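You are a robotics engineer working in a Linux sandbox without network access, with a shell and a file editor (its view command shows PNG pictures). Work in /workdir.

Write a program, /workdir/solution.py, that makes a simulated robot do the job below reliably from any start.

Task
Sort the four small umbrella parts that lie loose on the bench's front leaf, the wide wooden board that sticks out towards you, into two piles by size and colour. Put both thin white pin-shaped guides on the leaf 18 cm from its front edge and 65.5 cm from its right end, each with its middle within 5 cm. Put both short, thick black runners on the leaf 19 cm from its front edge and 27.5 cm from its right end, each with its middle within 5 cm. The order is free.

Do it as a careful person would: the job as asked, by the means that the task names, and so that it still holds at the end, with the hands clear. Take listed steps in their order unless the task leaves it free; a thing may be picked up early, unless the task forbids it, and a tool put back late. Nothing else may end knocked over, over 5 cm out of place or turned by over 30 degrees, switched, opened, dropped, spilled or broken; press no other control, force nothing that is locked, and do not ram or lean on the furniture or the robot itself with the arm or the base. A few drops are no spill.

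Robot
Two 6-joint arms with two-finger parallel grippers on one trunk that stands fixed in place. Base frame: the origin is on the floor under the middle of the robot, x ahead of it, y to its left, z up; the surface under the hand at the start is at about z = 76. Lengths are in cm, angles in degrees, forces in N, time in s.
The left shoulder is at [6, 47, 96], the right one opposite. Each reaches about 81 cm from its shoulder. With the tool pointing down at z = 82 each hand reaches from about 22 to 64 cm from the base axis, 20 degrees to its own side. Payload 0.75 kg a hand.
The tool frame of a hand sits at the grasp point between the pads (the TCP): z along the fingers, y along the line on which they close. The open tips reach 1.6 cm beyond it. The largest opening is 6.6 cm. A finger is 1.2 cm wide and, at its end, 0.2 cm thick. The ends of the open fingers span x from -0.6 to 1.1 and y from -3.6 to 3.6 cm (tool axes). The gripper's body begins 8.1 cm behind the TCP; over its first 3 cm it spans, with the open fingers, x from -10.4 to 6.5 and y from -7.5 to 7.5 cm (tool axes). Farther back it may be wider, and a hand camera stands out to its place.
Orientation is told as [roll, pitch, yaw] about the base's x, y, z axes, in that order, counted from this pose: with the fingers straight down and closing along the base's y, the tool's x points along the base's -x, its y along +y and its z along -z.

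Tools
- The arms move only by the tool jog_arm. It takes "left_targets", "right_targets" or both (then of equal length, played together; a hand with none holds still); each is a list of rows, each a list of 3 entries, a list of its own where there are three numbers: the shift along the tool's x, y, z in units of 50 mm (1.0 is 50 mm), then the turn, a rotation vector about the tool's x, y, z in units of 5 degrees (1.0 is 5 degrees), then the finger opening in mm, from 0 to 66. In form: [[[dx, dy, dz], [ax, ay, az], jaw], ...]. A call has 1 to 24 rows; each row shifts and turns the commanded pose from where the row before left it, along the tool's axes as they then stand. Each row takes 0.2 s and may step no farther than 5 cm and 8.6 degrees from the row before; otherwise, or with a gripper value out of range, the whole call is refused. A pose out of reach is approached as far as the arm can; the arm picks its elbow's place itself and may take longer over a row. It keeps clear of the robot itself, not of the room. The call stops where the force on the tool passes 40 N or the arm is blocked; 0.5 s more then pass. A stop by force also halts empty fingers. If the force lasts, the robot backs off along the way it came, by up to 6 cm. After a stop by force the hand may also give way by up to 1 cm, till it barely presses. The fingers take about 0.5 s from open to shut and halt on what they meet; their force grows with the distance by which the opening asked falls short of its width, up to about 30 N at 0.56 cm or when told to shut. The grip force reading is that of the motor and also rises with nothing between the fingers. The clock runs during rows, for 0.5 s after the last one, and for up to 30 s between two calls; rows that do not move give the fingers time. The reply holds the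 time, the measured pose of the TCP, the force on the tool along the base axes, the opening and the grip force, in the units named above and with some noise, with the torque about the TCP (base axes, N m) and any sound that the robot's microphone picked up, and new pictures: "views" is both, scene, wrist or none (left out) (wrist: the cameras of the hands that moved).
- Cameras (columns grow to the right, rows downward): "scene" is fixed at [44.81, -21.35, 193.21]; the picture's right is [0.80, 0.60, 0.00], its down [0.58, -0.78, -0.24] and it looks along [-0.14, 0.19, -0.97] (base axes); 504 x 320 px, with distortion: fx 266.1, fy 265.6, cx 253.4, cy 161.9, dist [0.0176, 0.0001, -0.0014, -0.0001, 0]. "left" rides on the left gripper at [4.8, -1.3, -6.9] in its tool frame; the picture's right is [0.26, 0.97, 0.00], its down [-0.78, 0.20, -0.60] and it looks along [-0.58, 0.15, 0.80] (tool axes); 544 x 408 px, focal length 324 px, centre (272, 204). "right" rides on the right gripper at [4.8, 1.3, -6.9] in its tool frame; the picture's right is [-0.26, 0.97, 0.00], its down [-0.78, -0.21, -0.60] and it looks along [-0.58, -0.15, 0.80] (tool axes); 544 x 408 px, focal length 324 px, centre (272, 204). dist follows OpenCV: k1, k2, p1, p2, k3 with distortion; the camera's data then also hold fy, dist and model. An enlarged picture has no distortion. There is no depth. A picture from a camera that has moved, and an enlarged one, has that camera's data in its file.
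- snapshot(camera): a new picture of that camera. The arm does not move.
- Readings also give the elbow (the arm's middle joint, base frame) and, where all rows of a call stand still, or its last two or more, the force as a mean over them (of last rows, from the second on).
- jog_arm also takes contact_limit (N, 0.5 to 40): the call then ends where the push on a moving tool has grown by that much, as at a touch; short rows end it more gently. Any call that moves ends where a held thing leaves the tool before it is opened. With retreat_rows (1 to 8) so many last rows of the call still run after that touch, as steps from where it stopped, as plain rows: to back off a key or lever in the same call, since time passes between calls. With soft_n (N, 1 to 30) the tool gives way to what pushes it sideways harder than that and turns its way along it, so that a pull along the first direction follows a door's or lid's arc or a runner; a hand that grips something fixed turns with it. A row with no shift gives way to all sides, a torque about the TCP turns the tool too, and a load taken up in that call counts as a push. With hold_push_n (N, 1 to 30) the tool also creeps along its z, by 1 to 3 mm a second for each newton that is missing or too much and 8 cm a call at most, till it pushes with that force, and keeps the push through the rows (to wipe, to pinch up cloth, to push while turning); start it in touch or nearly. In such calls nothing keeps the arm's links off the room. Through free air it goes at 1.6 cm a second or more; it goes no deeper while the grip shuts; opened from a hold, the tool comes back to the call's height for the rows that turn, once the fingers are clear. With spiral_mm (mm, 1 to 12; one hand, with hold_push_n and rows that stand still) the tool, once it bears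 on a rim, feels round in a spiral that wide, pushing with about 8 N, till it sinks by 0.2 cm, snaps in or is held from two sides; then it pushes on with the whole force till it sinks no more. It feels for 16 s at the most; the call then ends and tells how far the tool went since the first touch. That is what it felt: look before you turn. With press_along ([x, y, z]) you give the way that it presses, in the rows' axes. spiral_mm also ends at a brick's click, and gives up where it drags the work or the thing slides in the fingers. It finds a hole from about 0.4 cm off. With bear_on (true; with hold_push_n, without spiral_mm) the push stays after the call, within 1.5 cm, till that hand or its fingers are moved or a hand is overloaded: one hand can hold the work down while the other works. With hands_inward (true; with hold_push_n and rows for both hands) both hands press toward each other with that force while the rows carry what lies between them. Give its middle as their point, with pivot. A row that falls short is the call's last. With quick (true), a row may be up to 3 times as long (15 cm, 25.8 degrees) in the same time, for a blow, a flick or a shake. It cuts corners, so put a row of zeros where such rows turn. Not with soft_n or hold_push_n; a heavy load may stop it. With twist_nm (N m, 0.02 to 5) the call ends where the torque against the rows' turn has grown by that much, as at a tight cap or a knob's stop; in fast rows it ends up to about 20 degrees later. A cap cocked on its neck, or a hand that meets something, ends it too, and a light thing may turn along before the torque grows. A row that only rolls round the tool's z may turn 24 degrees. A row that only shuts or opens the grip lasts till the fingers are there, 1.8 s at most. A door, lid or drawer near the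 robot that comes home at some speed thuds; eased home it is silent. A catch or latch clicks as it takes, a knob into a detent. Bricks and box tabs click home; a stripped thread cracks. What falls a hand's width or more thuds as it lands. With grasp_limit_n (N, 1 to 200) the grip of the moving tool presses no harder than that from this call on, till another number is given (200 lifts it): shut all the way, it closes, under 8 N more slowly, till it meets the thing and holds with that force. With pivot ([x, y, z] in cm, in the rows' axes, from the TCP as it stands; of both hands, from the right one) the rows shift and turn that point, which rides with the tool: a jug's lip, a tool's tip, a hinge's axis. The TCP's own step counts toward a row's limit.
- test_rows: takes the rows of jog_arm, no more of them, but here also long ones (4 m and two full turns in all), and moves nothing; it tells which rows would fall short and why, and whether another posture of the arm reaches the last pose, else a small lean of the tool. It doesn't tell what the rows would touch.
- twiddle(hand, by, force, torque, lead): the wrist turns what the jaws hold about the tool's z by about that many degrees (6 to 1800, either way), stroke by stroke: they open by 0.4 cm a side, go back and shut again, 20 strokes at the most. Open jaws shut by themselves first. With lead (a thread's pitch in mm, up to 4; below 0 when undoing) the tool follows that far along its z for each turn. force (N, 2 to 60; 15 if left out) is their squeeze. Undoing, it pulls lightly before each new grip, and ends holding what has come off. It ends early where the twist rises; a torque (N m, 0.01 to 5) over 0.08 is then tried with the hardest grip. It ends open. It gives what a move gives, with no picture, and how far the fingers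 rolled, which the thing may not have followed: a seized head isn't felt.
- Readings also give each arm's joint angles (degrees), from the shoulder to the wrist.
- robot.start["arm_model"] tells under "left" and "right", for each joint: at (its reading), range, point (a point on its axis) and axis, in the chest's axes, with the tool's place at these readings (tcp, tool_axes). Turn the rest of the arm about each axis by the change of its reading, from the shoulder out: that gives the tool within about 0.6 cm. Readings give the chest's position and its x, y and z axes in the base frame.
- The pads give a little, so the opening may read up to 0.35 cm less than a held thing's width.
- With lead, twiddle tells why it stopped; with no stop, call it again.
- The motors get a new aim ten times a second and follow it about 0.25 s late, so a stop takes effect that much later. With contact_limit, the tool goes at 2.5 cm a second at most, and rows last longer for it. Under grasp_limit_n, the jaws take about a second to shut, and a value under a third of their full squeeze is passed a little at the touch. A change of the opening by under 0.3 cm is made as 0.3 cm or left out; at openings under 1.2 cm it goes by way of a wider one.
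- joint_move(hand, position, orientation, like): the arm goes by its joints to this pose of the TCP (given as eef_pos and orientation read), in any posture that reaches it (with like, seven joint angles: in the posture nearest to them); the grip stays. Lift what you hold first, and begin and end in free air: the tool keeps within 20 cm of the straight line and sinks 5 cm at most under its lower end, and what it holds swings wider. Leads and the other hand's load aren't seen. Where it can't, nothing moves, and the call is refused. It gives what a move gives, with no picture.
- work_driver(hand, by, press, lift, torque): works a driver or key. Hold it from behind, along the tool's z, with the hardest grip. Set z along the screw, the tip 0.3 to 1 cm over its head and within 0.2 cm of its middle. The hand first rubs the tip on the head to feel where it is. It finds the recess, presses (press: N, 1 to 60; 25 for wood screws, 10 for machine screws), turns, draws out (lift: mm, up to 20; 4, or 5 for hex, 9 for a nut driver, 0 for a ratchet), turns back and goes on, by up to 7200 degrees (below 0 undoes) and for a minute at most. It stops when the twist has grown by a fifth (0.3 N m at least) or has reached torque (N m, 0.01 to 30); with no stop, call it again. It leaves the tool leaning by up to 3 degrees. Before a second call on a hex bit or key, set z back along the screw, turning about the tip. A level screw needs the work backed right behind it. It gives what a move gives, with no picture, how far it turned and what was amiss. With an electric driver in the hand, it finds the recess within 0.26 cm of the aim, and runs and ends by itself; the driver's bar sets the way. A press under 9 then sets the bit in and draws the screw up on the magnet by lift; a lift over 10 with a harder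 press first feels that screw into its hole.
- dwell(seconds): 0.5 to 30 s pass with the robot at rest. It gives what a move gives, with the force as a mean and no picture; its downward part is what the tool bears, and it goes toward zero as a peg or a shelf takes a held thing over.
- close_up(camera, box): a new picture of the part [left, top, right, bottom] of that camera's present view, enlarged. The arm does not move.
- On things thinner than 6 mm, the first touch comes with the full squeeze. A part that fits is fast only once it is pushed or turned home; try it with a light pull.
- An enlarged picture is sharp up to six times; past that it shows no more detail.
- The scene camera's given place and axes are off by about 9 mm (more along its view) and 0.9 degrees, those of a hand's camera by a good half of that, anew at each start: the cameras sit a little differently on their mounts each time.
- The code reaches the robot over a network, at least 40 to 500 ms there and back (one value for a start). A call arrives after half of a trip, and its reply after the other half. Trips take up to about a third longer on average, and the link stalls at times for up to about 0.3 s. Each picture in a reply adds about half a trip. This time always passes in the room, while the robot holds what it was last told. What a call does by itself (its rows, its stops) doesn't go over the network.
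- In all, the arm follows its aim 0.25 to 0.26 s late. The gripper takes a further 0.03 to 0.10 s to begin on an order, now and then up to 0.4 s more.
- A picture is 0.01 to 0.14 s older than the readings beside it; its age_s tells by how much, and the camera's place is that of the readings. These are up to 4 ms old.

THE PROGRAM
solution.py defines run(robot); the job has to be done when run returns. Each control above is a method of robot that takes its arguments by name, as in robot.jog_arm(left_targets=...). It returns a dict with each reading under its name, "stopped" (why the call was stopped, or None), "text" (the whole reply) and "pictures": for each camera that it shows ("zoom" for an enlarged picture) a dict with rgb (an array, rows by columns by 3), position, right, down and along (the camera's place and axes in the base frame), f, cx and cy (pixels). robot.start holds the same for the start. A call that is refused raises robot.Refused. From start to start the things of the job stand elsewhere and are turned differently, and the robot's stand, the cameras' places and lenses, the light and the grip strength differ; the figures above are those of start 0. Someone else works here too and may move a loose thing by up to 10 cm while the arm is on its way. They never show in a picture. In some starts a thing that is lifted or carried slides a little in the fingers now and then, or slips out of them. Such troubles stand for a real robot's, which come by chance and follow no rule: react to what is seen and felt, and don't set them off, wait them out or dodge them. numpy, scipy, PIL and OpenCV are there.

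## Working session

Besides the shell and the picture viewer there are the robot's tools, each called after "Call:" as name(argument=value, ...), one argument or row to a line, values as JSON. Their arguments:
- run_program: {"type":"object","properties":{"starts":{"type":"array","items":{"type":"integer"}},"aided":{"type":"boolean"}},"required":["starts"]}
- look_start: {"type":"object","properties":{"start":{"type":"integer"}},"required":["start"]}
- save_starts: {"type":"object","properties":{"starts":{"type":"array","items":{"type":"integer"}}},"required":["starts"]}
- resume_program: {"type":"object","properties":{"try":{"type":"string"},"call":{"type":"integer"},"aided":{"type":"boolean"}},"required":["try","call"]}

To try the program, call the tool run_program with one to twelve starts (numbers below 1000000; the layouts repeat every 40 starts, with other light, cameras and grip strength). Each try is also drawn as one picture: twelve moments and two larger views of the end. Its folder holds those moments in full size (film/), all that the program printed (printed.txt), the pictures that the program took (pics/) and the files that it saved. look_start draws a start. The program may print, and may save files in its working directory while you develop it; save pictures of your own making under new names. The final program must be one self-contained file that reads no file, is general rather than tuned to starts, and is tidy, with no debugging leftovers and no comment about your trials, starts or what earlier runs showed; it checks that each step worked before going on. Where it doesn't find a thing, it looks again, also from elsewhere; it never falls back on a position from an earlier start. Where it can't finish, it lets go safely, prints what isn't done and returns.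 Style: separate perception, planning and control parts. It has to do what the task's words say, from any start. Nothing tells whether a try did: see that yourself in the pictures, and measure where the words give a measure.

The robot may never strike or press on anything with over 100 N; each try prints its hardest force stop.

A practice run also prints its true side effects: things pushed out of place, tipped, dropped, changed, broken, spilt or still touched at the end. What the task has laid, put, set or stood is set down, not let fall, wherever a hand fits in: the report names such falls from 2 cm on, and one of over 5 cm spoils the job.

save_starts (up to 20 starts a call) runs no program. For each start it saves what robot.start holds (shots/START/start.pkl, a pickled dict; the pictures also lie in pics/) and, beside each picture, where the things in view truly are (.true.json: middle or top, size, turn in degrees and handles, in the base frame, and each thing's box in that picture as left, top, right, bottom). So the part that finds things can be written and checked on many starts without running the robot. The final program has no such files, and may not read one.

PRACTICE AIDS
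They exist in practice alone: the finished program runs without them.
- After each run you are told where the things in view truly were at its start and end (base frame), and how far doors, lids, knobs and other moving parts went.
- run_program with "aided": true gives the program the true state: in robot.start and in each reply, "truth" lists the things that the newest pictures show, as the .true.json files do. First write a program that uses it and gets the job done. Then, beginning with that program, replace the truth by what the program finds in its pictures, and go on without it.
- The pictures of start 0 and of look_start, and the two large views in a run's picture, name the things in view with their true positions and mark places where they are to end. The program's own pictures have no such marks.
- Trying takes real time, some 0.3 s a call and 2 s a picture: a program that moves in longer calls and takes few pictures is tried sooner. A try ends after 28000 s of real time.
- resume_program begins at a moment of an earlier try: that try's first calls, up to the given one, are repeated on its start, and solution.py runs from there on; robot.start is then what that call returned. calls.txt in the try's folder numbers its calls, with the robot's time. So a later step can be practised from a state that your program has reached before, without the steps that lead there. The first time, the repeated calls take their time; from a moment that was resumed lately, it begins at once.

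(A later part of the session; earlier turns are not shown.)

Call:
run_program(
  starts=[20,21,22,23,24,25,26,27],
)

```text
start 20: the program ran to its end; ended at 184 s after 78 calls; force stops 0; side effects: none; picture: runs/023_start20/film.png
truly, at the start (base frame, cm): white spring guide middle [44.0, 7.7, 76.4], turned -106.0 degrees; bench front leaf top [45.0, 18.0, 76.0], turned -90.0 degrees; black runner middle [45.7, -2.7, 77.6], turned -127.0 degrees; white spring guide middle [37.0, 7.9, 76.4], turned -115.0 degrees; black runner middle [35.8, -3.8, 77.6], turned 88.0 degrees; umbrella shaft middle [63.9, -6.5, 76.7], turned -80.0 degrees; umbrella shaft middle [66.1, -10.0, 77.8], turned -78.0 degrees; umbrella shaft middle [66.4, -10.0, 76.7], turned -81.0 degrees; umbrella shaft middle [67.9, -11.2, 77.9], turned -80.0 degrees; umbrella shaft middle [68.8, -13.8, 76.7], turned -80.0 degrees; umbrella shaft middle [69.7, -10.0, 78.7], turned -81.0 degrees; umbrella shaft middle [69.3, -10.8, 77.5], turned -80.0 degrees; umbrella shaft middle [71.4, -15.1, 77.9], turned -81.0 degrees; umbrella shaft middle [71.7, -10.2, 79.1], turned -80.0 degrees; umbrella shaft middle [70.4, -11.4, 76.7], turned -80.0 degrees; umbrella shaft middle [72.2, -11.7, 77.8], turned -81.0 degrees
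truly, at the end (base frame, cm): white spring guide middle [50.3, 23.3, 76.4], turned -32.0 degrees; bench front leaf top [45.0, 18.0, 76.0], turned -90.0 degrees; black runner middle [51.3, -18.2, 77.6], turned -125.0 degrees; white spring guide middle [48.1, 20.3, 76.4], turned -40.0 degrees; black runner middle [49.3, -14.5, 77.6], turned 162.0 degrees
Done: a guide is 2.6 cm from its place.
Done: a guide is 1.1 cm from its place.
Done: a runner is 1.8 cm from its place.
Done: a runner is 2.4 cm from its place.

start 21: the program ran to its end; ended at 176 s after 73 calls; force stops 0; side effects: none; picture: runs/023_start21/film.png
truly, at the start (base frame, cm): white spring guide middle [40.7, 10.3, 76.4], turned 6.0 degrees; bench front leaf top [35.0, 18.0, 76.0], turned -90.0 degrees; black runner middle [32.3, -2.6, 77.6], turned -158.0 degrees; white spring guide middle [30.5, 9.1, 76.4], turned -134.0 degrees; black runner middle [23.9, -2.9, 77.6], turned -44.0 degrees; umbrella shaft middle [56.1, -10.0, 77.8], turned -78.0 degrees; umbrella shaft middle [53.9, -6.5, 76.7], turned -80.0 degrees; umbrella shaft middle [58.0, -11.2, 77.9], turned -80.0 degrees; umbrella shaft middle [56.4, -10.0, 76.7], turned -81.0 degrees; umbrella shaft middle [59.7, -10.0, 78.7], turned -81.0 degrees; umbrella shaft middle [58.8, -13.7, 76.7], turned -80.0 degrees; umbrella shaft middle [59.3, -10.8, 77.5], turned -80.0 degrees; umbrella shaft middle [61.7, -10.2, 79.1], turned -80.0 degrees; umbrella shaft middle [61.4, -15.1, 77.9], turned -81.0 degrees; umbrella shaft middle [60.4, -11.3, 76.7], turned -80.0 degrees; umbrella shaft middle [62.2, -11.6, 77.8], turned -81.0 degrees
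truly, at the end (base frame, cm): white spring guide middle [39.7, 22.1, 76.4], turned -38.0 degrees; bench front leaf top [35.0, 18.0, 76.0], turned -90.0 degrees; black runner middle [40.6, -18.7, 77.6], turned -159.0 degrees; white spring guide middle [38.1, 19.7, 76.4], turned 136.0 degrees; black runner middle [40.0, -14.1, 77.6], turned 17.0 degrees; spring coil middle [58.5, -51.7, 77.0], slid to -0.0 (shut 0.0, open -5.5); spring coil middle [58.9, -50.2, 77.5], slid to -0.0 (shut 0.0, open -5.5); spring coil middle [58.9, -61.8, 77.5], slid to -0.0 (shut 0.0, open -5.5); spring coil middle [58.5, -63.2, 77.0], slid to -0.0 (shut 0.0, open -5.5); spring coil middle [62.0, -61.5, 78.8], slid to 0.0 (shut 0.0, open -5.5); spring coil middle [62.0, -49.9, 78.9], slid to 0.0 (shut 0.0, open -5.5); spring coil middle [63.2, -50.1, 78.9], slid to 0.0 (shut 0.0, open -5.5); spring coil middle [58.6, -73.5, 77.5], slid to -0.0 (shut 0.0, open -5.5); spring coil middle [63.6, -61.7, 79.1], slid to 0.0 (shut 0.0, open -5.5); spring coil middle [58.0, -74.9, 77.0], slid to -0.0 (shut 0.0, open -5.5); spring coil middle [65.1, -51.7, 78.8], slid to 0.0 (shut 0.0, open -5.5)
truly, parts that move: spring coil slides from 0 (shut) to -55 (open) mm: -0 at the start, -0 to -0 on the way, 0 at the end
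Done: a guide is 1.3 cm from its place.
Done: a guide is 1.7 cm from its place.
Done: a runner is 1.5 cm from its place.
Done: a runner is 3.2 cm from its place.

start 22: the program ran to its end; ended at 177 s after 73 calls; force stops 0; side effects: none; picture: runs/023_start22/film.png
truly, at the start (base frame, cm): white spring guide middle [39.3, 8.7, 76.4], turned 140.0 degrees; bench front leaf top [35.0, 18.0, 76.0], turned -90.0 degrees; black runner middle [35.8, -2.2, 77.6], turned 9.0 degrees; white spring guide middle [32.7, 9.0, 76.4], turned 57.0 degrees; black runner middle [26.8, -3.7, 77.6], turned 117.0 degrees; umbrella shaft middle [56.1, -10.0, 77.8], turned -78.0 degrees; umbrella shaft middle [53.9, -6.5, 76.7], turned -80.0 degrees; umbrella shaft middle [58.0, -11.2, 77.9], turned -80.0 degrees; umbrella shaft middle [56.4, -10.0, 76.7], turned -81.0 degrees; umbrella shaft middle [59.7, -10.0, 78.7], turned -81.0 degrees; umbrella shaft middle [58.8, -13.7, 76.7], turned -80.0 degrees; umbrella shaft middle [59.3, -10.8, 77.5], turned -80.0 degrees; umbrella shaft middle [61.7, -10.2, 79.1], turned -80.0 degrees; umbrella shaft middle [61.4, -15.1, 77.9], turned -81.0 degrees; umbrella shaft middle [60.4, -11.3, 76.7], turned -80.0 degrees; umbrella shaft middle [62.2, -11.6, 77.8], turned -81.0 degrees
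truly, at the end (base frame, cm): white spring guide middle [39.8, 21.4, 76.4], turned 125.0 degrees; bench front leaf top [35.0, 18.0, 76.0], turned -90.0 degrees; black runner middle [39.4, -19.2, 77.6], turned 9.0 degrees; white spring guide middle [36.9, 19.5, 76.4], turned 133.0 degrees; black runner middle [40.9, -15.2, 77.6], turned 132.0 degrees; spring coil middle [58.5, -51.7, 77.0], slid to -0.0 (shut 0.0, open -5.5); spring coil middle [58.9, -50.2, 77.5], slid to -0.0 (shut 0.0, open -5.5); spring coil middle [58.9, -61.8, 77.5], slid to -0.0 (shut 0.0, open -5.5); spring coil middle [58.5, -63.2, 77.0], slid to -0.0 (shut 0.0, open -5.5); spring coil middle [62.0, -49.9, 78.9], slid to 0.0 (shut 0.0, open -5.5); spring coil middle [62.0, -61.5, 78.8], slid to 0.0 (shut 0.0, open -5.5); spring coil middle [63.2, -50.1, 78.9], slid to 0.0 (shut 0.0, open -5.5); spring coil middle [63.6, -61.7, 79.1], slid to 0.0 (shut 0.0, open -5.5); spring coil middle [58.6, -73.5, 77.5], slid to -0.0 (shut 0.0, open -5.5); spring coil middle [58.0, -74.9, 77.0], slid to -0.0 (shut 0.0, open -5.5); spring coil middle [65.1, -51.7, 78.8], slid to 0.0 (shut 0.0, open -5.5)
truly, parts that move: spring coil slides from 0 (shut) to -55 (open) mm: -0 at the start, -0 to -0 on the way, 0 at the end
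Done: a guide is 1.7 cm from its place.
Done: a guide is 1.9 cm from its place.
Done: a runner is 2.0 cm from its place.
Done: a runner is 2.5 cm from its place.

start 23: the program ran to its end; ended at 179 s after 76 calls; force stops 0; side effects: none; picture: runs/023_start23/film.png
truly, at the start (base frame, cm): white spring guide middle [41.7, 2.5, 76.4], turned -22.0 degrees; bench front leaf top [40.0, 13.0, 76.0], turned -90.0 degrees; black runner middle [44.9, -8.4, 77.6], turned -137.0 degrees; white spring guide middle [30.7, 2.7, 76.4], turned -93.0 degrees; black runner middle [38.6, -11.1, 77.6], turned -90.0 degrees; umbrella shaft middle [58.9, -11.5, 76.7], turned -80.0 degrees; umbrella shaft middle [61.1, -15.0, 77.8], turned -78.0 degrees; umbrella shaft middle [61.4, -15.0, 76.7], turned -81.0 degrees; umbrella shaft middle [63.0, -16.2, 77.9], turned -80.0 degrees; umbrella shaft middle [64.7, -15.0, 78.7], turned -81.0 degrees
truly, at the end (base frame, cm): bench front leaf top [40.0, 13.0, 76.0], turned -90.0 degrees; black runner middle [44.2, -21.2, 77.6], turned 148.0 degrees; white spring guide middle [42.7, 13.7, 76.4], turned -49.0 degrees; black runner middle [46.3, -24.4, 77.6], turned -90.0 degrees; spring coil middle [63.5, -56.7, 77.0], slid to -0.0 (shut 0.0, open -5.5); spring coil middle [63.9, -55.2, 77.5], slid to -0.0 (shut 0.0, open -5.5); spring coil middle [63.9, -66.8, 77.5], slid to -0.0 (shut 0.0, open -5.5); spring coil middle [63.5, -68.2, 77.0], slid to -0.0 (shut 0.0, open -5.5); spring coil middle [67.0, -54.9, 78.9], slid to 0.0 (shut 0.0, open -5.5)
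truly, parts that move: spring coil slides from 0 (shut) to -55 (open) mm: -0 at the start, -0 to -0 on the way, 0 at the end
Done: a guide is 1.7 cm from its place.
Done: a guide is 1.7 cm from its place.
Done: a runner is 1.6 cm from its place.
Done: a runner is 2.4 cm from its place.

start 24: the program ran to its end; ended at 184 s after 76 calls; force stops 0; side effects: none; picture: runs/023_start24/film.png
truly, at the start (base frame, cm): white spring guide middle [45.0, 6.7, 76.4], turned 108.0 degrees; bench front leaf top [35.0, 18.0, 76.0], turned -90.0 degrees; black runner middle [40.9, 1.0, 77.6], turned -87.0 degrees; black runner middle [33.0, 1.3, 77.6], turned 106.0 degrees; umbrella shaft middle [56.1, -10.0, 77.8], turned -78.0 degrees; umbrella shaft middle [53.9, -6.5, 76.7], turned -80.0 degrees; umbrella shaft middle [57.9, -11.2, 77.9], turned -80.0 degrees; umbrella shaft middle [56.4, -10.0, 76.7], turned -81.0 degrees; umbrella shaft middle [59.7, -10.0, 78.7], turned -81.0 degrees; umbrella shaft middle [58.8, -13.7, 76.7], turned -80.0 degrees; umbrella shaft middle [59.3, -10.8, 77.5], turned -80.0 degrees; umbrella shaft middle [61.7, -10.2, 79.1], turned -80.0 degrees; umbrella shaft middle [61.4, -15.1, 77.9], turned -81.0 degrees; umbrella shaft middle [60.4, -11.4, 76.7], turned -80.0 degrees; umbrella shaft middle [62.2, -11.7, 77.8], turned -81.0 degrees; umbrella shaft middle [63.4, -12.7, 78.5], turned -82.0 degrees
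truly, at the end (base frame, cm): bench front leaf top [35.0, 18.0, 76.0], turned -90.0 degrees; black runner middle [40.0, -19.5, 77.6], turned -86.0 degrees; white spring guide middle [37.4, 19.0, 76.4], turned -59.0 degrees; black runner middle [40.2, -15.8, 77.6], turned 136.0 degrees; spring coil middle [58.5, -51.7, 77.0], slid to -0.0 (shut 0.0, open -5.5); spring coil middle [58.9, -61.8, 77.5], slid to -0.0 (shut 0.0, open -5.5); spring coil middle [58.9, -50.2, 77.5], slid to -0.0 (shut 0.0, open -5.5); spring coil middle [58.4, -63.2, 77.0], slid to -0.0 (shut 0.0, open -5.5); spring coil middle [62.0, -61.5, 78.8], slid to 0.0 (shut 0.0, open -5.5); spring coil middle [62.0, -49.9, 78.9], slid to 0.0 (shut 0.0, open -5.5); spring coil middle [58.5, -73.5, 77.5], slid to -0.0 (shut 0.0, open -5.5); spring coil middle [63.2, -50.2, 78.9], slid to 0.0 (shut 0.0, open -5.5); spring coil middle [63.6, -61.7, 79.1], slid to 0.0 (shut 0.0, open -5.5); spring coil middle [58.0, -74.9, 77.0], slid to -0.0 (shut 0.0, open -5.5); spring coil middle [65.1, -51.7, 78.8], slid to 0.0 (shut 0.0, open -5.5); spring coil middle [61.7, -73.2, 78.8], slid to 0.0 (shut 0.0, open -5.5)
truly, parts that move: spring coil slides from 0 (shut) to -55 (open) mm: -0 at the start, -0 to -0 on the way, 0 at the end
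Done: a guide is 2.1 cm from its place.
Done: a guide is 1.4 cm from its place.
Done: a runner is 1.9 cm from its place.
Done: a runner is 1.8 cm from its place.

start 25: the program ran to its end; ended at 184 s after 76 calls; force stops 0; side effects: none; picture: runs/023_start25/film.png
truly, at the start (base frame, cm): white spring guide middle [48.7, 5.8, 76.4], turned -84.0 degrees; bench front leaf top [45.0, 18.0, 76.0], turned -90.0 degrees; black runner middle [41.5, -11.3, 77.6], turned -89.0 degrees; white spring guide middle [40.7, 7.7, 76.4], turned 63.0 degrees; black runner middle [33.7, -7.9, 77.6], turned -59.0 degrees; umbrella shaft middle [63.9, -6.5, 76.7], turned -80.0 degrees; umbrella shaft middle [66.1, -10.0, 77.8], turned -78.0 degrees; umbrella shaft middle [66.4, -10.0, 76.7], turned -81.0 degrees; umbrella shaft middle [67.9, -11.2, 77.9], turned -80.0 degrees
truly, at the end (base frame, cm): white spring guide middle [50.6, 21.3, 76.4], turned -54.0 degrees; bench front leaf top [45.0, 18.0, 76.0], turned -90.0 degrees; black runner middle [51.5, -19.0, 77.6], turned -87.0 degrees; white spring guide middle [48.1, 19.1, 76.4], turned 123.0 degrees; black runner middle [48.7, -16.6, 77.6], turned -139.0 degrees
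Done: a guide is 1.7 cm from its place.
Done: a guide is 1.7 cm from its place.
Done: a runner is 2.2 cm from its place.
Done: a runner is 1.6 cm from its place.

start 26: the program ran to its end; ended at 182 s after 74 calls; force stops 0; side effects: none; picture: runs/023_start26/film.png
truly, at the start (base frame, cm): white spring guide middle [43.1, 6.2, 76.4], turned 149.0 degrees; bench front leaf top [35.0, 18.0, 76.0], turned -90.0 degrees; black runner middle [42.1, -1.1, 77.6], turned 29.0 degrees; white spring guide middle [35.3, 6.7, 76.4], turned 11.0 degrees; black runner middle [30.9, -3.2, 77.6], turned 171.0 degrees; umbrella shaft middle [53.9, -6.5, 76.7], turned -80.0 degrees; umbrella shaft middle [56.1, -10.0, 77.8], turned -78.0 degrees; umbrella shaft middle [56.4, -10.0, 76.7], turned -81.0 degrees; umbrella shaft middle [57.9, -11.2, 77.9], turned -80.0 degrees; umbrella shaft middle [59.7, -10.0, 78.7], turned -81.0 degrees; umbrella shaft middle [59.3, -10.8, 77.5], turned -80.0 degrees; umbrella shaft middle [58.8, -13.7, 76.7], turned -80.0 degrees; umbrella shaft middle [61.7, -10.2, 79.1], turned -80.0 degrees; umbrella shaft middle [61.4, -15.1, 77.9], turned -81.0 degrees; umbrella shaft middle [60.4, -11.4, 76.7], turned -80.0 degrees; umbrella shaft middle [62.2, -11.7, 77.8], turned -81.0 degrees
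truly, at the end (base frame, cm): white spring guide middle [37.8, 19.3, 76.4], turned 149.0 degrees; bench front leaf top [35.0, 18.0, 76.0], turned -90.0 degrees; black runner middle [39.4, -19.2, 77.6], turned 30.0 degrees; white spring guide middle [39.7, 21.7, 76.4], turned -36.0 degrees; black runner middle [41.5, -15.3, 77.6], turned 170.0 degrees; spring coil middle [58.5, -51.7, 77.0], slid to -0.0 (shut 0.0, open -5.5); spring coil middle [58.9, -61.8, 77.5], slid to -0.0 (shut 0.0, open -5.5); spring coil middle [58.9, -50.2, 77.5], slid to -0.0 (shut 0.0, open -5.5); spring coil middle [58.4, -63.2, 77.0], slid to -0.0 (shut 0.0, open -5.5); spring coil middle [62.0, -61.5, 78.8], slid to 0.0 (shut 0.0, open -5.5); spring coil middle [62.0, -49.9, 78.9], slid to 0.0 (shut 0.0, open -5.5); spring coil middle [63.2, -50.2, 78.9], slid to 0.0 (shut 0.0, open -5.5); spring coil middle [58.5, -73.5, 77.5], slid to -0.0 (shut 0.0, open -5.5); spring coil middle [63.6, -61.7, 79.1], slid to 0.0 (shut 0.0, open -5.5); spring coil middle [58.0, -74.9, 77.0], slid to -0.0 (shut 0.0, open -5.5); spring coil middle [65.1, -51.7, 78.8], slid to 0.0 (shut 0.0, open -5.5)
truly, parts that move: spring coil slides from 0 (shut) to -55 (open) mm: -0 at the start, -0 to -0 on the way, 0 at the end
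Done: a guide is 1.6 cm from its place.
Done: a guide is 1.7 cm from its place.
Done: a runner is 1.9 cm from its place.
Done: a runner is 2.5 cm from its place.

start 27: the program ran to its end; ended at 182 s after 76 calls; force stops 0; side effects: none; picture: runs/023_start27/film.png
truly, at the start (base frame, cm): white spring guide middle [47.4, 7.2, 76.4], turned 12.0 degrees; bench front leaf top [45.0, 18.0, 76.0], turned -90.0 degrees; black runner middle [46.6, -7.1, 77.6], turned -113.0 degrees; white spring guide middle [33.8, 7.9, 76.4], turned 132.0 degrees; black runner middle [39.9, -3.3, 77.6], turned -73.0 degrees; umbrella shaft middle [63.9, -6.5, 76.7], turned -80.0 degrees; umbrella shaft middle [66.1, -10.0, 77.8], turned -78.0 degrees; umbrella shaft middle [66.4, -10.0, 76.7], turned -81.0 degrees; umbrella shaft middle [69.7, -10.0, 78.7], turned -81.0 degrees; umbrella shaft middle [68.0, -11.2, 77.9], turned -80.0 degrees; umbrella shaft middle [69.3, -10.8, 77.5], turned -80.0 degrees
truly, at the end (base frame, cm): white spring guide middle [50.0, 22.1, 76.4], turned -33.0 degrees; bench front leaf top [45.0, 18.0, 76.0], turned -90.0 degrees; black runner middle [50.2, -19.1, 77.6], turned -107.0 degrees; white spring guide middle [48.3, 19.5, 76.4], turned 148.0 degrees; black runner middle [50.5, -15.4, 77.6], turned -25.0 degrees
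Done: a guide is 1.6 cm from its place.
Done: a guide is 1.5 cm from its place.
Done: a runner is 1.9 cm from its place.
Done: a runner is 1.8 cm from its place.
```

Call:
run_program(
  starts=[28,29,30,31,32,33,34,35,36,37,38,39],
)

```text
start 28: the program ran to its end; ended at 172 s after 72 calls; force stops 0; side effects: none; picture: runs/024_start28/film.png
truly, at the start (base frame, cm): white spring guide middle [35.9, 8.4, 76.4], turned -9.0 degrees; bench front leaf top [35.0, 18.0, 76.0], turned -90.0 degrees; black runner middle [37.9, -1.4, 77.6], turned 157.0 degrees; white spring guide middle [27.4, 8.7, 76.4], turned 165.0 degrees; black runner middle [30.9, -0.8, 77.6], turned -103.0 degrees; umbrella shaft middle [56.1, -10.0, 77.8], turned -78.0 degrees; umbrella shaft middle [53.9, -6.5, 76.7], turned -80.0 degrees; umbrella shaft middle [57.9, -11.2, 77.9], turned -80.0 degrees; umbrella shaft middle [56.4, -10.0, 76.7], turned -81.0 degrees; umbrella shaft middle [59.7, -10.0, 78.7], turned -81.0 degrees; umbrella shaft middle [58.8, -13.7, 76.7], turned -80.0 degrees; umbrella shaft middle [59.3, -10.8, 77.5], turned -80.0 degrees; umbrella shaft middle [61.4, -15.1, 77.9], turned -81.0 degrees; umbrella shaft middle [61.7, -10.2, 79.1], turned -80.0 degrees; umbrella shaft middle [60.4, -11.4, 76.7], turned -80.0 degrees; umbrella shaft middle [62.2, -11.7, 77.8], turned -81.0 degrees
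truly, at the end (base frame, cm): white spring guide middle [40.4, 21.8, 76.4], turned -39.0 degrees; bench front leaf top [35.0, 18.0, 76.0], turned -90.0 degrees; black runner middle [40.7, -19.7, 77.6], turned 157.0 degrees; white spring guide middle [38.5, 19.0, 76.4], turned 136.0 degrees; black runner middle [40.9, -15.9, 77.6], turned -62.0 degrees; spring coil middle [58.5, -51.7, 77.0], slid to -0.0 (shut 0.0, open -5.5); spring coil middle [58.9, -61.8, 77.5], slid to -0.0 (shut 0.0, open -5.5); spring coil middle [58.9, -50.2, 77.5], slid to -0.0 (shut 0.0, open -5.5); spring coil middle [58.4, -63.2, 77.0], slid to -0.0 (shut 0.0, open -5.5); spring coil middle [62.0, -61.5, 78.8], slid to 0.0 (shut 0.0, open -5.5); spring coil middle [62.0, -49.9, 78.9], slid to 0.0 (shut 0.0, open -5.5); spring coil middle [63.2, -50.2, 78.9], slid to 0.0 (shut 0.0, open -5.5); spring coil middle [58.5, -73.5, 77.5], slid to -0.0 (shut 0.0, open -5.5); spring coil middle [63.6, -61.7, 79.1], slid to 0.0 (shut 0.0, open -5.5); spring coil middle [58.0, -74.9, 77.0], slid to -0.0 (shut 0.0, open -5.5); spring coil middle [65.1, -51.7, 78.8], slid to 0.0 (shut 0.0, open -5.5)
truly, parts that move: spring coil slides from 0 (shut) to -55 (open) mm: -0 at the start, -0 to -0 on the way, 0 at the end
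Done: a guide is 1.9 cm from its place.
Done: a guide is 1.5 cm from its place.
Done: a runner is 2.2 cm from its place.
Done: a runner is 1.8 cm from its place.

start 29: the program ran to its end; ended at 187 s after 76 calls; force stops 0; side effects: none; picture: runs/024_start29/film.png
truly, at the start (base frame, cm): white spring guide middle [42.4, 9.1, 76.4], turned -121.0 degrees; bench front leaf top [35.0, 18.0, 76.0], turned -90.0 degrees; black runner middle [38.3, 1.0, 77.6], turned -58.0 degrees; white spring guide middle [31.4, 11.2, 76.4], turned -43.0 degrees; black runner middle [24.6, -1.2, 77.6], turned 75.0 degrees; umbrella shaft middle [53.9, -6.5, 76.7], turned -80.0 degrees; umbrella shaft middle [56.1, -10.0, 77.8], turned -78.0 degrees; umbrella shaft middle [56.4, -10.0, 76.7], turned -81.0 degrees; umbrella shaft middle [58.0, -11.2, 77.9], turned -80.0 degrees; umbrella shaft middle [59.7, -10.0, 78.7], turned -81.0 degrees; umbrella shaft middle [59.3, -10.8, 77.5], turned -80.0 degrees; umbrella shaft middle [61.7, -10.2, 79.1], turned -80.0 degrees; umbrella shaft middle [58.8, -13.7, 76.7], turned -80.0 degrees; umbrella shaft middle [66.0, -4.7, 77.7], turned -82.0 degrees; umbrella shaft middle [65.1, -7.9, 78.9], turned -81.0 degrees; umbrella shaft middle [65.0, -7.5, 77.7], turned -81.0 degrees
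truly, at the end (base frame, cm): white spring guide middle [37.9, 19.1, 76.4], turned -30.0 degrees; bench front leaf top [35.0, 18.0, 76.0], turned -90.0 degrees; black runner middle [39.8, -19.1, 77.6], turned -63.0 degrees; white spring guide middle [39.9, 22.0, 76.4], turned -27.0 degrees; black runner middle [40.2, -14.8, 77.6], turned 104.0 degrees; spring coil middle [58.5, -51.7, 77.0], slid to -0.0 (shut 0.0, open -5.5); spring coil middle [58.9, -61.8, 77.5], slid to -0.0 (shut 0.0, open -5.5); spring coil middle [58.9, -50.2, 77.5], slid to -0.0 (shut 0.0, open -5.5); spring coil middle [58.5, -63.2, 77.0], slid to -0.0 (shut 0.0, open -5.5); spring coil middle [62.0, -61.5, 78.8], slid to 0.0 (shut 0.0, open -5.5); spring coil middle [62.0, -49.9, 78.9], slid to 0.0 (shut 0.0, open -5.5); spring coil middle [63.2, -50.1, 78.9], slid to 0.0 (shut 0.0, open -5.5); spring coil middle [58.6, -73.5, 77.5], slid to -0.0 (shut 0.0, open -5.5); spring coil middle [63.6, -61.7, 79.1], slid to 0.0 (shut 0.0, open -5.5); spring coil middle [58.0, -74.9, 77.0], slid to -0.0 (shut 0.0, open -5.5); spring coil middle [65.1, -51.7, 78.8], slid to 0.0 (shut 0.0, open -5.5)
truly, parts that move: spring coil slides from 0 (shut) to -55 (open) mm: -0 at the start, -0 to -0 on the way, 0 at the end
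Done: a guide is 1.8 cm from its place.
Done: a guide is 1.8 cm from its place.
Done: a runner is 1.9 cm from its place.
Done: a runner is 2.5 cm from its place.

start 30: the program ran to its end; ended at 221 s after 146 calls; force stops 0; side effects: none; picture: runs/024_start30/film.png
truly, at the start (base frame, cm): white spring guide middle [53.5, 65.0, 76.4], turned 158.0 degrees; bench front leaf top [40.3, 65.8, 76.0], turned -45.0 degrees; black runner middle [59.5, 55.1, 77.6], turned 6.0 degrees; white spring guide middle [48.4, 60.3, 76.4], turned 128.0 degrees; black runner middle [50.8, 44.3, 77.6], turned -7.0 degrees
truly, at the end (base frame, cm): white spring guide middle [53.5, 65.0, 76.4], turned 158.0 degrees; bench front leaf top [40.3, 65.8, 76.0], turned -45.0 degrees; black runner middle [59.5, 55.1, 77.6], turned 6.0 degrees; white spring guide middle [48.4, 60.3, 76.4], turned 128.0 degrees; black runner middle [50.8, 44.3, 77.6], turned -7.0 degrees
Looking again: the leaf's front edge was not found.
Looking again: the leaf's front edge was not found.
Looking again: the leaf's front edge was not found.
Looking again: the leaf's front edge was not found.
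Looking again: the leaf's front edge was not found.
Looking again: the leaf's front edge was not found.
Looking again: the leaf's front edge was not found.
Looking again: the leaf's front edge was not found.
Looking again: the leaf's front edge was not found.
Looking again: the leaf's front edge was not found.
Looking again: the leaf's front edge was not found.
Looking again: the leaf's front edge was not found.
Looking again: the leaf's front edge was not found.
Looking again: the leaf's front edge was not found.
Looking again: the leaf's front edge was not found.
Looking again: the leaf's front edge was not found.
Looking again: the leaf's front edge was not found.
Looking again: the leaf's front edge was not found.
Looking again: the leaf's front edge was not found.
Looking again: the leaf's front edge was not found.
Looking again: the leaf's front edge was not found.
Looking again: the leaf's front edge was not found.
Looking again: the leaf's front edge was not found.
Looking again: the leaf's front edge was not found.
Not done: the leaf was not found, so no part has been sorted.

start 31: the program ran to its end; ended at 174 s after 75 calls; force stops 0; side effects: none; picture: runs/024_start31/film.png
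truly, at the start (base frame, cm): white spring guide middle [36.4, 7.7, 76.4], turned 146.0 degrees; bench front leaf top [35.0, 18.0, 76.0], turned -90.0 degrees; black runner middle [42.6, -7.0, 77.6], turned -110.0 degrees; white spring guide middle [30.4, 9.6, 76.4], turned 85.0 degrees; black runner middle [38.6, -10.0, 77.6], turned -64.0 degrees; umbrella shaft middle [56.1, -10.0, 77.8], turned -78.0 degrees; umbrella shaft middle [57.9, -11.2, 77.9], turned -80.0 degrees; umbrella shaft middle [58.8, -13.7, 76.7], turned -80.0 degrees; umbrella shaft middle [61.4, -15.1, 77.9], turned -81.0 degrees; umbrella shaft middle [56.4, -10.0, 76.7], turned -81.0 degrees; umbrella shaft middle [59.7, -10.0, 78.7], turned -81.0 degrees; umbrella shaft middle [59.3, -10.8, 77.5], turned -80.0 degrees; umbrella shaft middle [53.9, -6.5, 76.7], turned -80.0 degrees; umbrella shaft middle [61.7, -10.2, 79.1], turned -80.0 degrees; umbrella shaft middle [62.5, -15.2, 76.7], turned -80.0 degrees; umbrella shaft middle [60.4, -11.4, 76.7], turned -80.0 degrees
truly, at the end (base frame, cm): white spring guide middle [40.1, 21.8, 76.4], turned 146.0 degrees; bench front leaf top [35.0, 18.0, 76.0], turned -90.0 degrees; black runner middle [40.7, -15.0, 77.6], turned -64.0 degrees; white spring guide middle [38.7, 18.6, 76.4], turned 145.0 degrees; black runner middle [40.5, -18.9, 77.6], turned -65.0 degrees; spring coil middle [58.5, -51.7, 77.0], slid to -0.0 (shut 0.0, open -5.5); spring coil middle [58.9, -61.8, 77.5], slid to -0.0 (shut 0.0, open -5.5); spring coil middle [58.9, -50.2, 77.5], slid to -0.0 (shut 0.0, open -5.5); spring coil middle [58.4, -63.2, 77.0], slid to -0.0 (shut 0.0, open -5.5); spring coil middle [62.0, -61.5, 78.8], slid to 0.0 (shut 0.0,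 open -5.5); spring coil middle [62.0, -49.9, 78.9], slid to 0.0 (shut 0.0, open -5.5); spring coil middle [58.5, -73.5, 77.5], slid to -0.0 (shut 0.0, open -5.5); spring coil middle [63.2, -50.2, 78.9], slid to 0.0 (shut 0.0, open -5.5); spring coil middle [63.6, -61.7, 79.1], slid to 0.0 (shut 0.0, open -5.5); spring coil middle [58.0, -74.9, 77.0], slid to -0.0 (shut 0.0, open -5.5); spring coil middle [65.1, -51.7, 78.8], slid to 0.0 (shut 0.0, open -5.5)
truly, parts that move: spring coil slides from 0 (shut) to -55 (open) mm: -0 at the start, -0 to -0 on the way, 0 at the end
Done: a guide is 2.0 cm from its place.
Done: a guide is 1.6 cm from its place.
Done: a runner is 1.6 cm from its place.
Done: a runner is 2.4 cm from its place.

start 32: the program ran to its end; ended at 192 s after 75 calls; force stops 0; side effects: none; picture: runs/024_start32/film.png
truly, at the start (base frame, cm): white spring guide middle [40.9, 9.5, 76.4], turned 96.0 degrees; bench front leaf top [35.0, 18.0, 76.0], turned -90.0 degrees; black runner middle [44.0, -0.8, 77.6], turned 4.0 degrees; white spring guide middle [27.1, 9.6, 76.4], turned 36.0 degrees; black runner middle [30.5, 2.4, 77.6], turned -6.0 degrees; umbrella shaft middle [56.1, -10.0, 77.8], turned -78.0 degrees; umbrella shaft middle [53.9, -6.5, 76.7], turned -80.0 degrees; umbrella shaft middle [56.4, -10.0, 76.7], turned -81.0 degrees; umbrella shaft middle [58.0, -11.2, 77.9], turned -80.0 degrees; umbrella shaft middle [59.7, -10.0, 78.7], turned -81.0 degrees; umbrella shaft middle [59.3, -10.8, 77.5], turned -80.0 degrees; umbrella shaft middle [58.8, -13.7, 76.7], turned -80.0 degrees; umbrella shaft middle [61.7, -10.2, 79.1], turned -80.0 degrees; umbrella shaft middle [61.4, -15.1, 77.9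], turned -81.0 degrees; umbrella shaft middle [60.4, -11.3, 76.7], turned -80.0 degrees; umbrella shaft middle [62.2, -11.6, 77.8], turned -81.0 degrees
truly, at the end (base frame, cm): white spring guide middle [39.3, 21.4, 76.4], turned 141.0 degrees; bench front leaf top [35.0, 18.0, 76.0], turned -90.0 degrees; black runner middle [39.0, -19.7, 77.6], turned 4.0 degrees; white spring guide middle [38.3, 18.6, 76.4], turned -39.0 degrees; black runner middle [41.2, -16.7, 77.6], turned -7.0 degrees; spring coil middle [58.5, -51.7, 77.0], slid to -0.0 (shut 0.0, open -5.5); spring coil middle [58.9, -61.8, 77.5], slid to -0.0 (shut 0.0, open -5.5); spring coil middle [58.9, -50.2, 77.5], slid to -0.0 (shut 0.0, open -5.5); spring coil middle [58.5, -63.2, 77.0], slid to -0.0 (shut 0.0, open -5.5); spring coil middle [62.0, -61.5, 78.8], slid to 0.0 (shut 0.0, open -5.5); spring coil middle [62.0, -49.9, 78.9], slid to 0.0 (shut 0.0, open -5.5); spring coil middle [63.2, -50.1, 78.9], slid to 0.0 (shut 0.0, open -5.5); spring coil middle [58.6, -73.5, 77.5], slid to -0.0 (shut 0.0, open -5.5); spring coil middle [63.6, -61.7, 79.1], slid to 0.0 (shut 0.0, open -5.5); spring coil middle [58.0, -74.9, 77.0], slid to -0.0 (shut 0.0, open -5.5); spring coil middle [65.1, -51.7, 78.8], slid to 0.0 (shut 0.0, open -5.5)
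truly, parts that move: spring coil slides from 0 (shut) to -55 (open) mm: -0 at the start, -0 to -0 on the way, 0 at the end
Done: a guide is 1.2 cm from its place.
Done: a guide is 1.9 cm from its place.
Done: a runner is 2.2 cm from its place.
Done: a runner is 1.8 cm from its place.

start 33: the program ran to its end; ended at 183 s after 72 calls; force stops 0; side effects: none; picture: runs/024_start33/film.png
truly, at the start (base frame, cm): white spring guide middle [45.6, -1.2, 76.4], turned -55.0 degrees; bench front leaf top [40.0, 13.0, 76.0], turned -90.0 degrees; black runner middle [49.9, -7.8, 77.6], turned 61.0 degrees; white spring guide middle [36.0, 0.8, 76.4], turned -120.0 degrees; black runner middle [39.5, -10.5, 77.6], turned 165.0 degrees; umbrella shaft middle [61.1, -15.0, 77.8], turned -78.0 degrees; umbrella shaft middle [58.9, -11.5, 76.7], turned -80.0 degrees; umbrella shaft middle [62.9, -16.2, 77.9], turned -80.0 degrees; umbrella shaft middle [61.4, -15.0, 76.7], turned -81.0 degrees; umbrella shaft middle [63.8, -18.7, 76.7], turned -80.0 degrees; umbrella shaft middle [64.7, -15.0, 78.7], turned -81.0 degrees; umbrella shaft middle [64.3, -15.8, 77.5], turned -80.0 degrees; umbrella shaft middle [66.4, -20.1, 77.9], turned -81.0 degrees; umbrella shaft middle [66.7, -15.2, 79.1], turned -80.0 degrees; umbrella shaft middle [65.4, -16.4, 76.7], turned -80.0 degrees; umbrella shaft middle [67.2, -16.7, 77.8], turned -81.0 degrees
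truly, at the end (base frame, cm): white spring guide middle [45.5, 16.4, 76.4], turned -55.0 degrees; bench front leaf top [40.0, 13.0, 76.0], turned -90.0 degrees; black runner middle [45.2, -21.1, 77.6], turned 121.0 degrees; white spring guide middle [42.0, 14.8, 76.4], turned -45.0 degrees; black runner middle [45.9, -24.4, 77.6], turned 164.0 degrees; spring coil middle [63.5, -56.7, 77.0], slid to -0.0 (shut 0.0, open -5.5); spring coil middle [63.9, -55.2, 77.5], slid to -0.0 (shut 0.0, open -5.5); spring coil middle [63.9, -66.8, 77.5], slid to -0.0 (shut 0.0, open -5.5); spring coil middle [63.4, -68.2, 77.0], slid to -0.0 (shut 0.0, open -5.5); spring coil middle [67.0, -54.9, 78.9], slid to 0.0 (shut 0.0, open -5.5)
truly, parts that move: spring coil slides from 0 (shut) to -55 (open) mm: -0 at the start, -0 to -0 on the way, 0 at the end
Done: a guide is 1.7 cm from its place.
Done: a guide is 2.3 cm from its place.
Done: a runner is 1.9 cm from its place.
Done: a runner is 1.6 cm from its place.

start 34: the program ran to its end; ended at 184 s after 80 calls; force stops 0; side effects: none; picture: runs/024_start34/film.png
truly, at the start (base frame, cm): white spring guide middle [42.3, 5.0, 76.4], turned -92.0 degrees; bench front leaf top [35.0, 18.0, 76.0], turned -90.0 degrees; black runner middle [40.4, -4.3, 77.6], turned -52.0 degrees; white spring guide middle [33.2, 6.5, 76.4], turned -71.0 degrees; black runner middle [35.4, -1.5, 77.6], turned -14.0 degrees; umbrella shaft middle [56.1, -10.0, 77.8], turned -78.0 degrees; umbrella shaft middle [58.0, -11.2, 77.9], turned -80.0 degrees; umbrella shaft middle [56.4, -10.0, 76.7], turned -81.0 degrees; umbrella shaft middle [53.9, -6.5, 76.7], turned -80.0 degrees; umbrella shaft middle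 [58.8, -13.7, 76.7], turned -80.0 degrees; umbrella shaft middle [59.7, -10.0, 78.7], turned -81.0 degrees; umbrella shaft middle [59.3, -10.8, 77.5], turned -80.0 degrees; umbrella shaft middle [61.4, -15.1, 77.9], turned -81.0 degrees; umbrella shaft middle [61.7, -10.2, 79.1], turned -80.0 degrees; umbrella shaft middle [60.4, -11.3, 76.7], turned -80.0 degrees; umbrella shaft middle [62.2, -11.6, 77.8], turned -81.0 degrees
truly, at the end (base frame, cm): white spring guide middle [38.2, 19.6, 76.4], turned -46.0 degrees; bench front leaf top [35.0, 18.0, 76.0], turned -90.0 degrees; black runner middle [39.7, -19.9, 77.6], turned -53.0 degrees; white spring guide middle [41.3, 21.0, 76.4], turned -56.0 degrees; black runner middle [41.2, -16.5, 77.6], turned 2.0 degrees; spring coil middle [58.5, -51.7, 77.0], slid to -0.0 (shut 0.0, open -5.5); spring coil middle [58.9, -61.8, 77.5], slid to -0.0 (shut 0.0, open -5.5); spring coil middle [58.5, -63.2, 77.0], slid to -0.0 (shut 0.0, open -5.5); spring coil middle [58.9, -50.2, 77.5], slid to -0.0 (shut 0.0, open -5.5); spring coil middle [62.0, -61.5, 78.8], slid to 0.0 (shut 0.0, open -5.5); spring coil middle [62.0, -49.9, 78.9], slid to 0.0 (shut 0.0, open -5.5); spring coil middle [58.6, -73.5, 77.5], slid to -0.0 (shut 0.0, open -5.5); spring coil middle [63.2, -50.1, 78.9], slid to 0.0 (shut 0.0, open -5.5); spring coil middle [63.6, -61.7, 79.1], slid to 0.0 (shut 0.0, open -5.5); spring coil middle [58.0, -74.9, 77.0], slid to -0.0 (shut 0.0, open -5.5); spring coil middle [61.7, -73.2, 78.8], slid to 0.0 (shut 0.0, open -5.5)
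truly, parts that move: spring coil slides from 0 (shut) to -55 (open) mm: 0 at the start, 0 to 0 on the way, 0 at the end
Done: a guide is 2.2 cm from its place.
Done: a guide is 1.2 cm from its place.
Done: a runner is 2.5 cm from its place.
Done: a runner is 1.4 cm from its place.

start 35: the program ran to its end; ended at 213 s after 77 calls; force stops 0; side effects: none; picture: runs/024_start35/film.png
truly, at the start (base frame, cm): white spring guide middle [47.4, 0.7, 76.4], turned -82.0 degrees; bench front leaf top [40.0, 13.0, 76.0], turned -90.0 degrees; black runner middle [42.8, -8.0, 77.6], turned -29.0 degrees; white spring guide middle [28.2, 0.7, 76.4], turned -107.0 degrees; black runner middle [32.1, -7.5, 77.6], turned 179.0 degrees; umbrella shaft middle [61.1, -15.0, 77.8], turned -78.0 degrees; umbrella shaft middle [58.9, -11.5, 76.7], turned -80.0 degrees; umbrella shaft middle [62.9, -16.2, 77.9], turned -80.0 degrees; umbrella shaft middle [61.4, -15.0, 76.7], turned -81.0 degrees; umbrella shaft middle [63.8, -18.7, 76.7], turned -80.0 degrees; umbrella shaft middle [64.7, -15.0, 78.7], turned -81.0 degrees; umbrella shaft middle [64.3, -15.8, 77.5], turned -80.0 degrees; umbrella shaft middle [66.4, -20.1, 77.9], turned -81.0 degrees; umbrella shaft middle [66.7, -15.2, 79.1], turned -80.0 degrees; umbrella shaft middle [65.4, -16.4, 76.7], turned -80.0 degrees; umbrella shaft middle [67.2, -16.7, 77.8], turned -81.0 degrees
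truly, at the end (base frame, cm): white spring guide middle [45.5, 17.1, 76.4], turned -51.0 degrees; bench front leaf top [40.0, 13.0, 76.0], turned -90.0 degrees; black runner middle [45.7, -23.8, 77.6], turned -27.0 degrees; white spring guide middle [42.9, 15.0, 76.4], turned -47.0 degrees; black runner middle [44.1, -19.8, 77.6], turned -120.0 degrees; spring coil middle [63.5, -56.7, 77.0], slid to -0.0 (shut 0.0, open -5.5); spring coil middle [63.9, -55.2, 77.5], slid to -0.0 (shut 0.0, open -5.5); spring coil middle [63.9, -66.8, 77.5], slid to -0.0 (shut 0.0, open -5.5); spring coil middle [63.4, -68.2, 77.0], slid to -0.0 (shut 0.0, open -5.5); spring coil middle [67.0, -54.9, 78.9], slid to 0.0 (shut 0.0, open -5.5)
truly, parts that move: spring coil slides from 0 (shut) to -55 (open) mm: -0 at the start, -0 to -0 on the way, 0 at the end
Done: a guide is 1.6 cm from its place.
Done: a guide is 1.7 cm from its place.
Done: a runner is 1.7 cm from its place.
Done: a runner is 2.6 cm from its place.

start 36: the program ran to its end; ended at 186 s after 72 calls; force stops 0; side effects: none; picture: runs/024_start36/film.png
truly, at the start (base frame, cm): white spring guide middle [42.7, 3.0, 76.4], turned 27.0 degrees; bench front leaf top [40.0, 13.0, 76.0], turned -90.0 degrees; black runner middle [48.8, -11.9, 77.6], turned 1.0 degrees; white spring guide middle [35.5, 2.6, 76.4], turned -140.0 degrees; black runner middle [43.2, -9.3, 77.6], turned -177.0 degrees; umbrella shaft middle [61.1, -15.0, 77.8], turned -78.0 degrees; umbrella shaft middle [58.9, -11.5, 76.7], turned -80.0 degrees; umbrella shaft middle [62.9, -16.2, 77.9], turned -80.0 degrees; umbrella shaft middle [61.4, -15.0, 76.7], turned -81.0 degrees; umbrella shaft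 middle [63.8, -18.7, 76.7], turned -80.0 degrees; umbrella shaft middle [64.7, -15.0, 78.7], turned -81.0 degrees; umbrella shaft middle [64.3, -15.8, 77.5], turned -80.0 degrees; umbrella shaft middle [66.4, -20.1, 77.9], turned -81.0 degrees; umbrella shaft middle [66.7, -15.2, 79.1], turned -80.0 degrees; umbrella shaft middle [65.4, -16.4, 76.7], turned -80.0 degrees; umbrella shaft middle [67.5, -20.2, 76.7], turned -80.0 degrees
truly, at the end (base frame, cm): white spring guide middle [45.0, 17.1, 76.4], turned -34.0 degrees; bench front leaf top [40.0, 13.0, 76.0], turned -90.0 degrees; black runner middle [43.8, -24.6, 77.6], turned -4.0 degrees; white spring guide middle [43.7, 14.6, 76.4], turned -36.0 degrees; black runner middle [45.6, -21.0, 77.6], turned -166.0 degrees; spring coil middle [63.5, -56.7, 77.0], slid to -0.0 (shut 0.0, open -5.5); spring coil middle [63.9, -55.2, 77.5], slid to -0.0 (shut 0.0, open -5.5); spring coil middle [63.9, -66.8, 77.5], slid to -0.0 (shut 0.0, open -5.5); spring coil middle [63.4, -68.2, 77.0], slid to -0.0 (shut 0.0, open -5.5); spring coil middle [67.0, -54.9, 78.9], slid to 0.0 (shut 0.0, open -5.5); spring coil middle [68.2, -55.2, 78.9], slid to 0.0 (shut 0.0, open -5.5)
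truly, parts that move: spring coil slides from 0 (shut) to -55 (open) mm: -0 at the start, -0 to -0 on the way, 0 at the end
Done: a guide is 0.6 cm from its place.
Done: a guide is 2.3 cm from its place.
Done: a runner is 2.4 cm from its place.
Done: a runner is 1.7 cm from its place.

start 37: the program ran to its end; ended at 191 s after 74 calls; force stops 0; side effects: none; picture: runs/024_start37/film.png
truly, at the start (base frame, cm): white spring guide middle [35.8, 6.2, 76.4], turned 83.0 degrees; bench front leaf top [35.0, 18.0, 76.0], turned -90.0 degrees; black runner middle [42.4, -0.5, 77.6], turned 111.0 degrees; white spring guide middle [30.6, 4.3, 76.4], turned -100.0 degrees; black runner middle [30.5, -3.1, 77.6], turned 132.0 degrees; umbrella shaft middle [56.1, -10.0, 77.8], turned -78.0 degrees; umbrella shaft middle [53.9, -6.5, 76.7], turned -80.0 degrees; umbrella shaft middle [56.4, -10.0, 76.7], turned -81.0 degrees; umbrella shaft middle [57.9, -11.2, 77.9], turned -80.0 degrees; umbrella shaft middle [59.7, -10.0, 78.7], turned -81.0 degrees; umbrella shaft middle [58.8, -13.7, 76.7], turned -80.0 degrees; umbrella shaft middle [59.3, -10.8, 77.5], turned -80.0 degrees; umbrella shaft middle [61.7, -10.2, 79.1], turned -80.0 degrees; umbrella shaft middle [61.4, -15.1, 77.9], turned -81.0 degrees; umbrella shaft middle [60.4, -11.4, 76.7], turned -80.0 degrees
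truly, at the end (base frame, cm): white spring guide middle [41.2, 22.0, 76.4], turned 128.0 degrees; bench front leaf top [35.0, 18.0, 76.0], turned -90.0 degrees; black runner middle [39.8, -18.1, 77.6], turned 112.0 degrees; white spring guide middle [37.8, 20.3, 76.4], turned -55.0 degrees; black runner middle [42.2, -14.6, 77.6], turned 133.0 degrees; spring coil middle [58.5, -51.7, 77.0], slid to -0.0 (shut 0.0, open -5.5); spring coil middle [58.9, -61.8, 77.5], slid to -0.0 (shut 0.0, open -5.5); spring coil middle [58.9, -50.2, 77.5], slid to -0.0 (shut 0.0, open -5.5); spring coil middle [58.4, -63.2, 77.0], slid to -0.0 (shut 0.0, open -5.5); spring coil middle [62.0, -61.5, 78.8], slid to 0.0 (shut 0.0, open -5.5); spring coil middle [62.0, -49.9, 78.9], slid to 0.0 (shut 0.0, open -5.5); spring coil middle [58.5, -73.5, 77.5], slid to -0.0 (shut 0.0, open -5.5); spring coil middle [63.2, -50.2, 78.9], slid to 0.0 (shut 0.0, open -5.5); spring coil middle [63.6, -61.7, 79.1], slid to 0.0 (shut 0.0, open -5.5); spring coil middle [58.0, -74.9, 77.0], slid to -0.0 (shut 0.0, open -5.5); spring coil middle [65.1, -51.7, 78.8], slid to 0.0 (shut 0.0, open -5.5)
truly, parts that move: spring coil slides from 0 (shut) to -55 (open) mm: 0 at the start, 0 to 0 on the way, 0 at the end
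Done: a guide is 2.3 cm from its place.
Done: a guide is 1.6 cm from its place.
Done: a runner is 1.5 cm from its place.
Done: a runner is 2.6 cm from its place.

start 38: the program ran to its end; ended at 179 s after 76 calls; force stops 0; side effects: none; picture: runs/024_start38/film.png
truly, at the start (base frame, cm): white spring guide middle [44.9, 5.3, 76.4], turned 96.0 degrees; bench front leaf top [40.0, 13.0, 76.0], turned -90.0 degrees; black runner middle [48.8, -13.4, 77.6], turned 129.0 degrees; white spring guide middle [33.0, 3.2, 76.4], turned -97.0 degrees; black runner middle [38.5, -10.2, 77.6], turned 142.0 degrees; umbrella shaft middle [61.1, -15.0, 77.8], turned -78.0 degrees; umbrella shaft middle [58.9, -11.5, 76.7], turned -80.0 degrees; umbrella shaft middle [61.4, -15.0, 76.7], turned -81.0 degrees; umbrella shaft middle [62.9, -16.2, 77.9], turned -80.0 degrees; umbrella shaft middle [63.8, -18.7, 76.7], turned -80.0 degrees; umbrella shaft middle [64.7, -15.0, 78.7], turned -81.0 degrees; umbrella shaft middle [64.3, -15.8, 77.5], turned -80.0 degrees; umbrella shaft middle [66.4, -20.1, 77.9], turned -81.0 degrees; umbrella shaft middle [65.4, -16.4, 76.7], turned -80.0 degrees; umbrella shaft middle [66.7, -15.2, 79.1], turned -80.0 degrees; umbrella shaft middle [67.2, -16.7, 77.8], turned -81.0 degrees
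truly, at the end (base frame, cm): white spring guide middle [45.3, 16.7, 76.4], turned 127.0 degrees; bench front leaf top [40.0, 13.0, 76.0], turned -90.0 degrees; black runner middle [44.0, -24.1, 77.6], turned 141.0 degrees; white spring guide middle [42.9, 14.1, 76.4], turned -52.0 degrees; black runner middle [46.7, -20.6, 77.6], turned 143.0 degrees; spring coil middle [63.5, -56.7, 77.0], slid to -0.0 (shut 0.0, open -5.5); spring coil middle [63.9, -55.2, 77.5], slid to -0.0 (shut 0.0, open -5.5); spring coil middle [63.9, -66.8, 77.5], slid to -0.0 (shut 0.0, open -5.5); spring coil middle [63.4, -68.2, 77.0], slid to -0.0 (shut 0.0, open -5.5); spring coil middle [67.0, -54.9, 78.9], slid to 0.0 (shut 0.0, open -5.5)
truly, parts that move: spring coil slides from 0 (shut) to -55 (open) mm: -0 at the start, -0 to -0 on the way, 0 at the end
Done: a guide is 2.1 cm from its place.
Done: a guide is 1.5 cm from its place.
Done: a runner is 2.2 cm from its place.
Done: a runner is 2.3 cm from its place.

start 39: the program ran to its end; ended at 213 s after 76 calls; force stops 0; side effects: none; picture: runs/024_start39/film.png
truly, at the start (base frame, cm): white spring guide middle [47.5, 8.7, 76.4], turned -108.0 degrees; bench front leaf top [45.0, 18.0, 76.0], turned -90.0 degrees; black runner middle [47.4, -2.3, 77.6], turned -166.0 degrees; white spring guide middle [36.1, 10.5, 76.4], turned 120.0 degrees; black runner middle [39.7, -2.4, 77.6], turned -7.0 degrees; umbrella shaft middle [63.9, -6.5, 76.7], turned -80.0 degrees; umbrella shaft middle [66.1, -10.0, 77.8], turned -78.0 degrees; umbrella shaft middle [66.4, -10.0, 76.7], turned -81.0 degrees; umbrella shaft middle [67.9, -11.2, 77.9], turned -80.0 degrees; umbrella shaft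 middle [69.7, -10.0, 78.7], turned -81.0 degrees; umbrella shaft middle [69.3, -10.8, 77.5], turned -80.0 degrees; umbrella shaft middle [68.8, -13.8, 76.7], turned -80.0 degrees; umbrella shaft middle [71.7, -10.2, 79.1], turned -80.0 degrees; umbrella shaft middle [70.4, -11.4, 76.7], turned -80.0 degrees
truly, at the end (base frame, cm): white spring guide middle [49.8, 21.4, 76.4], turned -33.0 degrees; bench front leaf top [45.0, 18.0, 76.0], turned -90.0 degrees; black runner middle [50.5, -19.4, 77.6], turned -167.0 degrees; white spring guide middle [48.0, 18.6, 76.4], turned 136.0 degrees; black runner middle [50.1, -15.6, 77.6], turned 38.0 degrees
Done: a guide is 1.6 cm from its place.
Done: a guide is 1.9 cm from its place.
Done: a runner is 1.8 cm from its place.
Done: a runner is 2.1 cm from its place.
```

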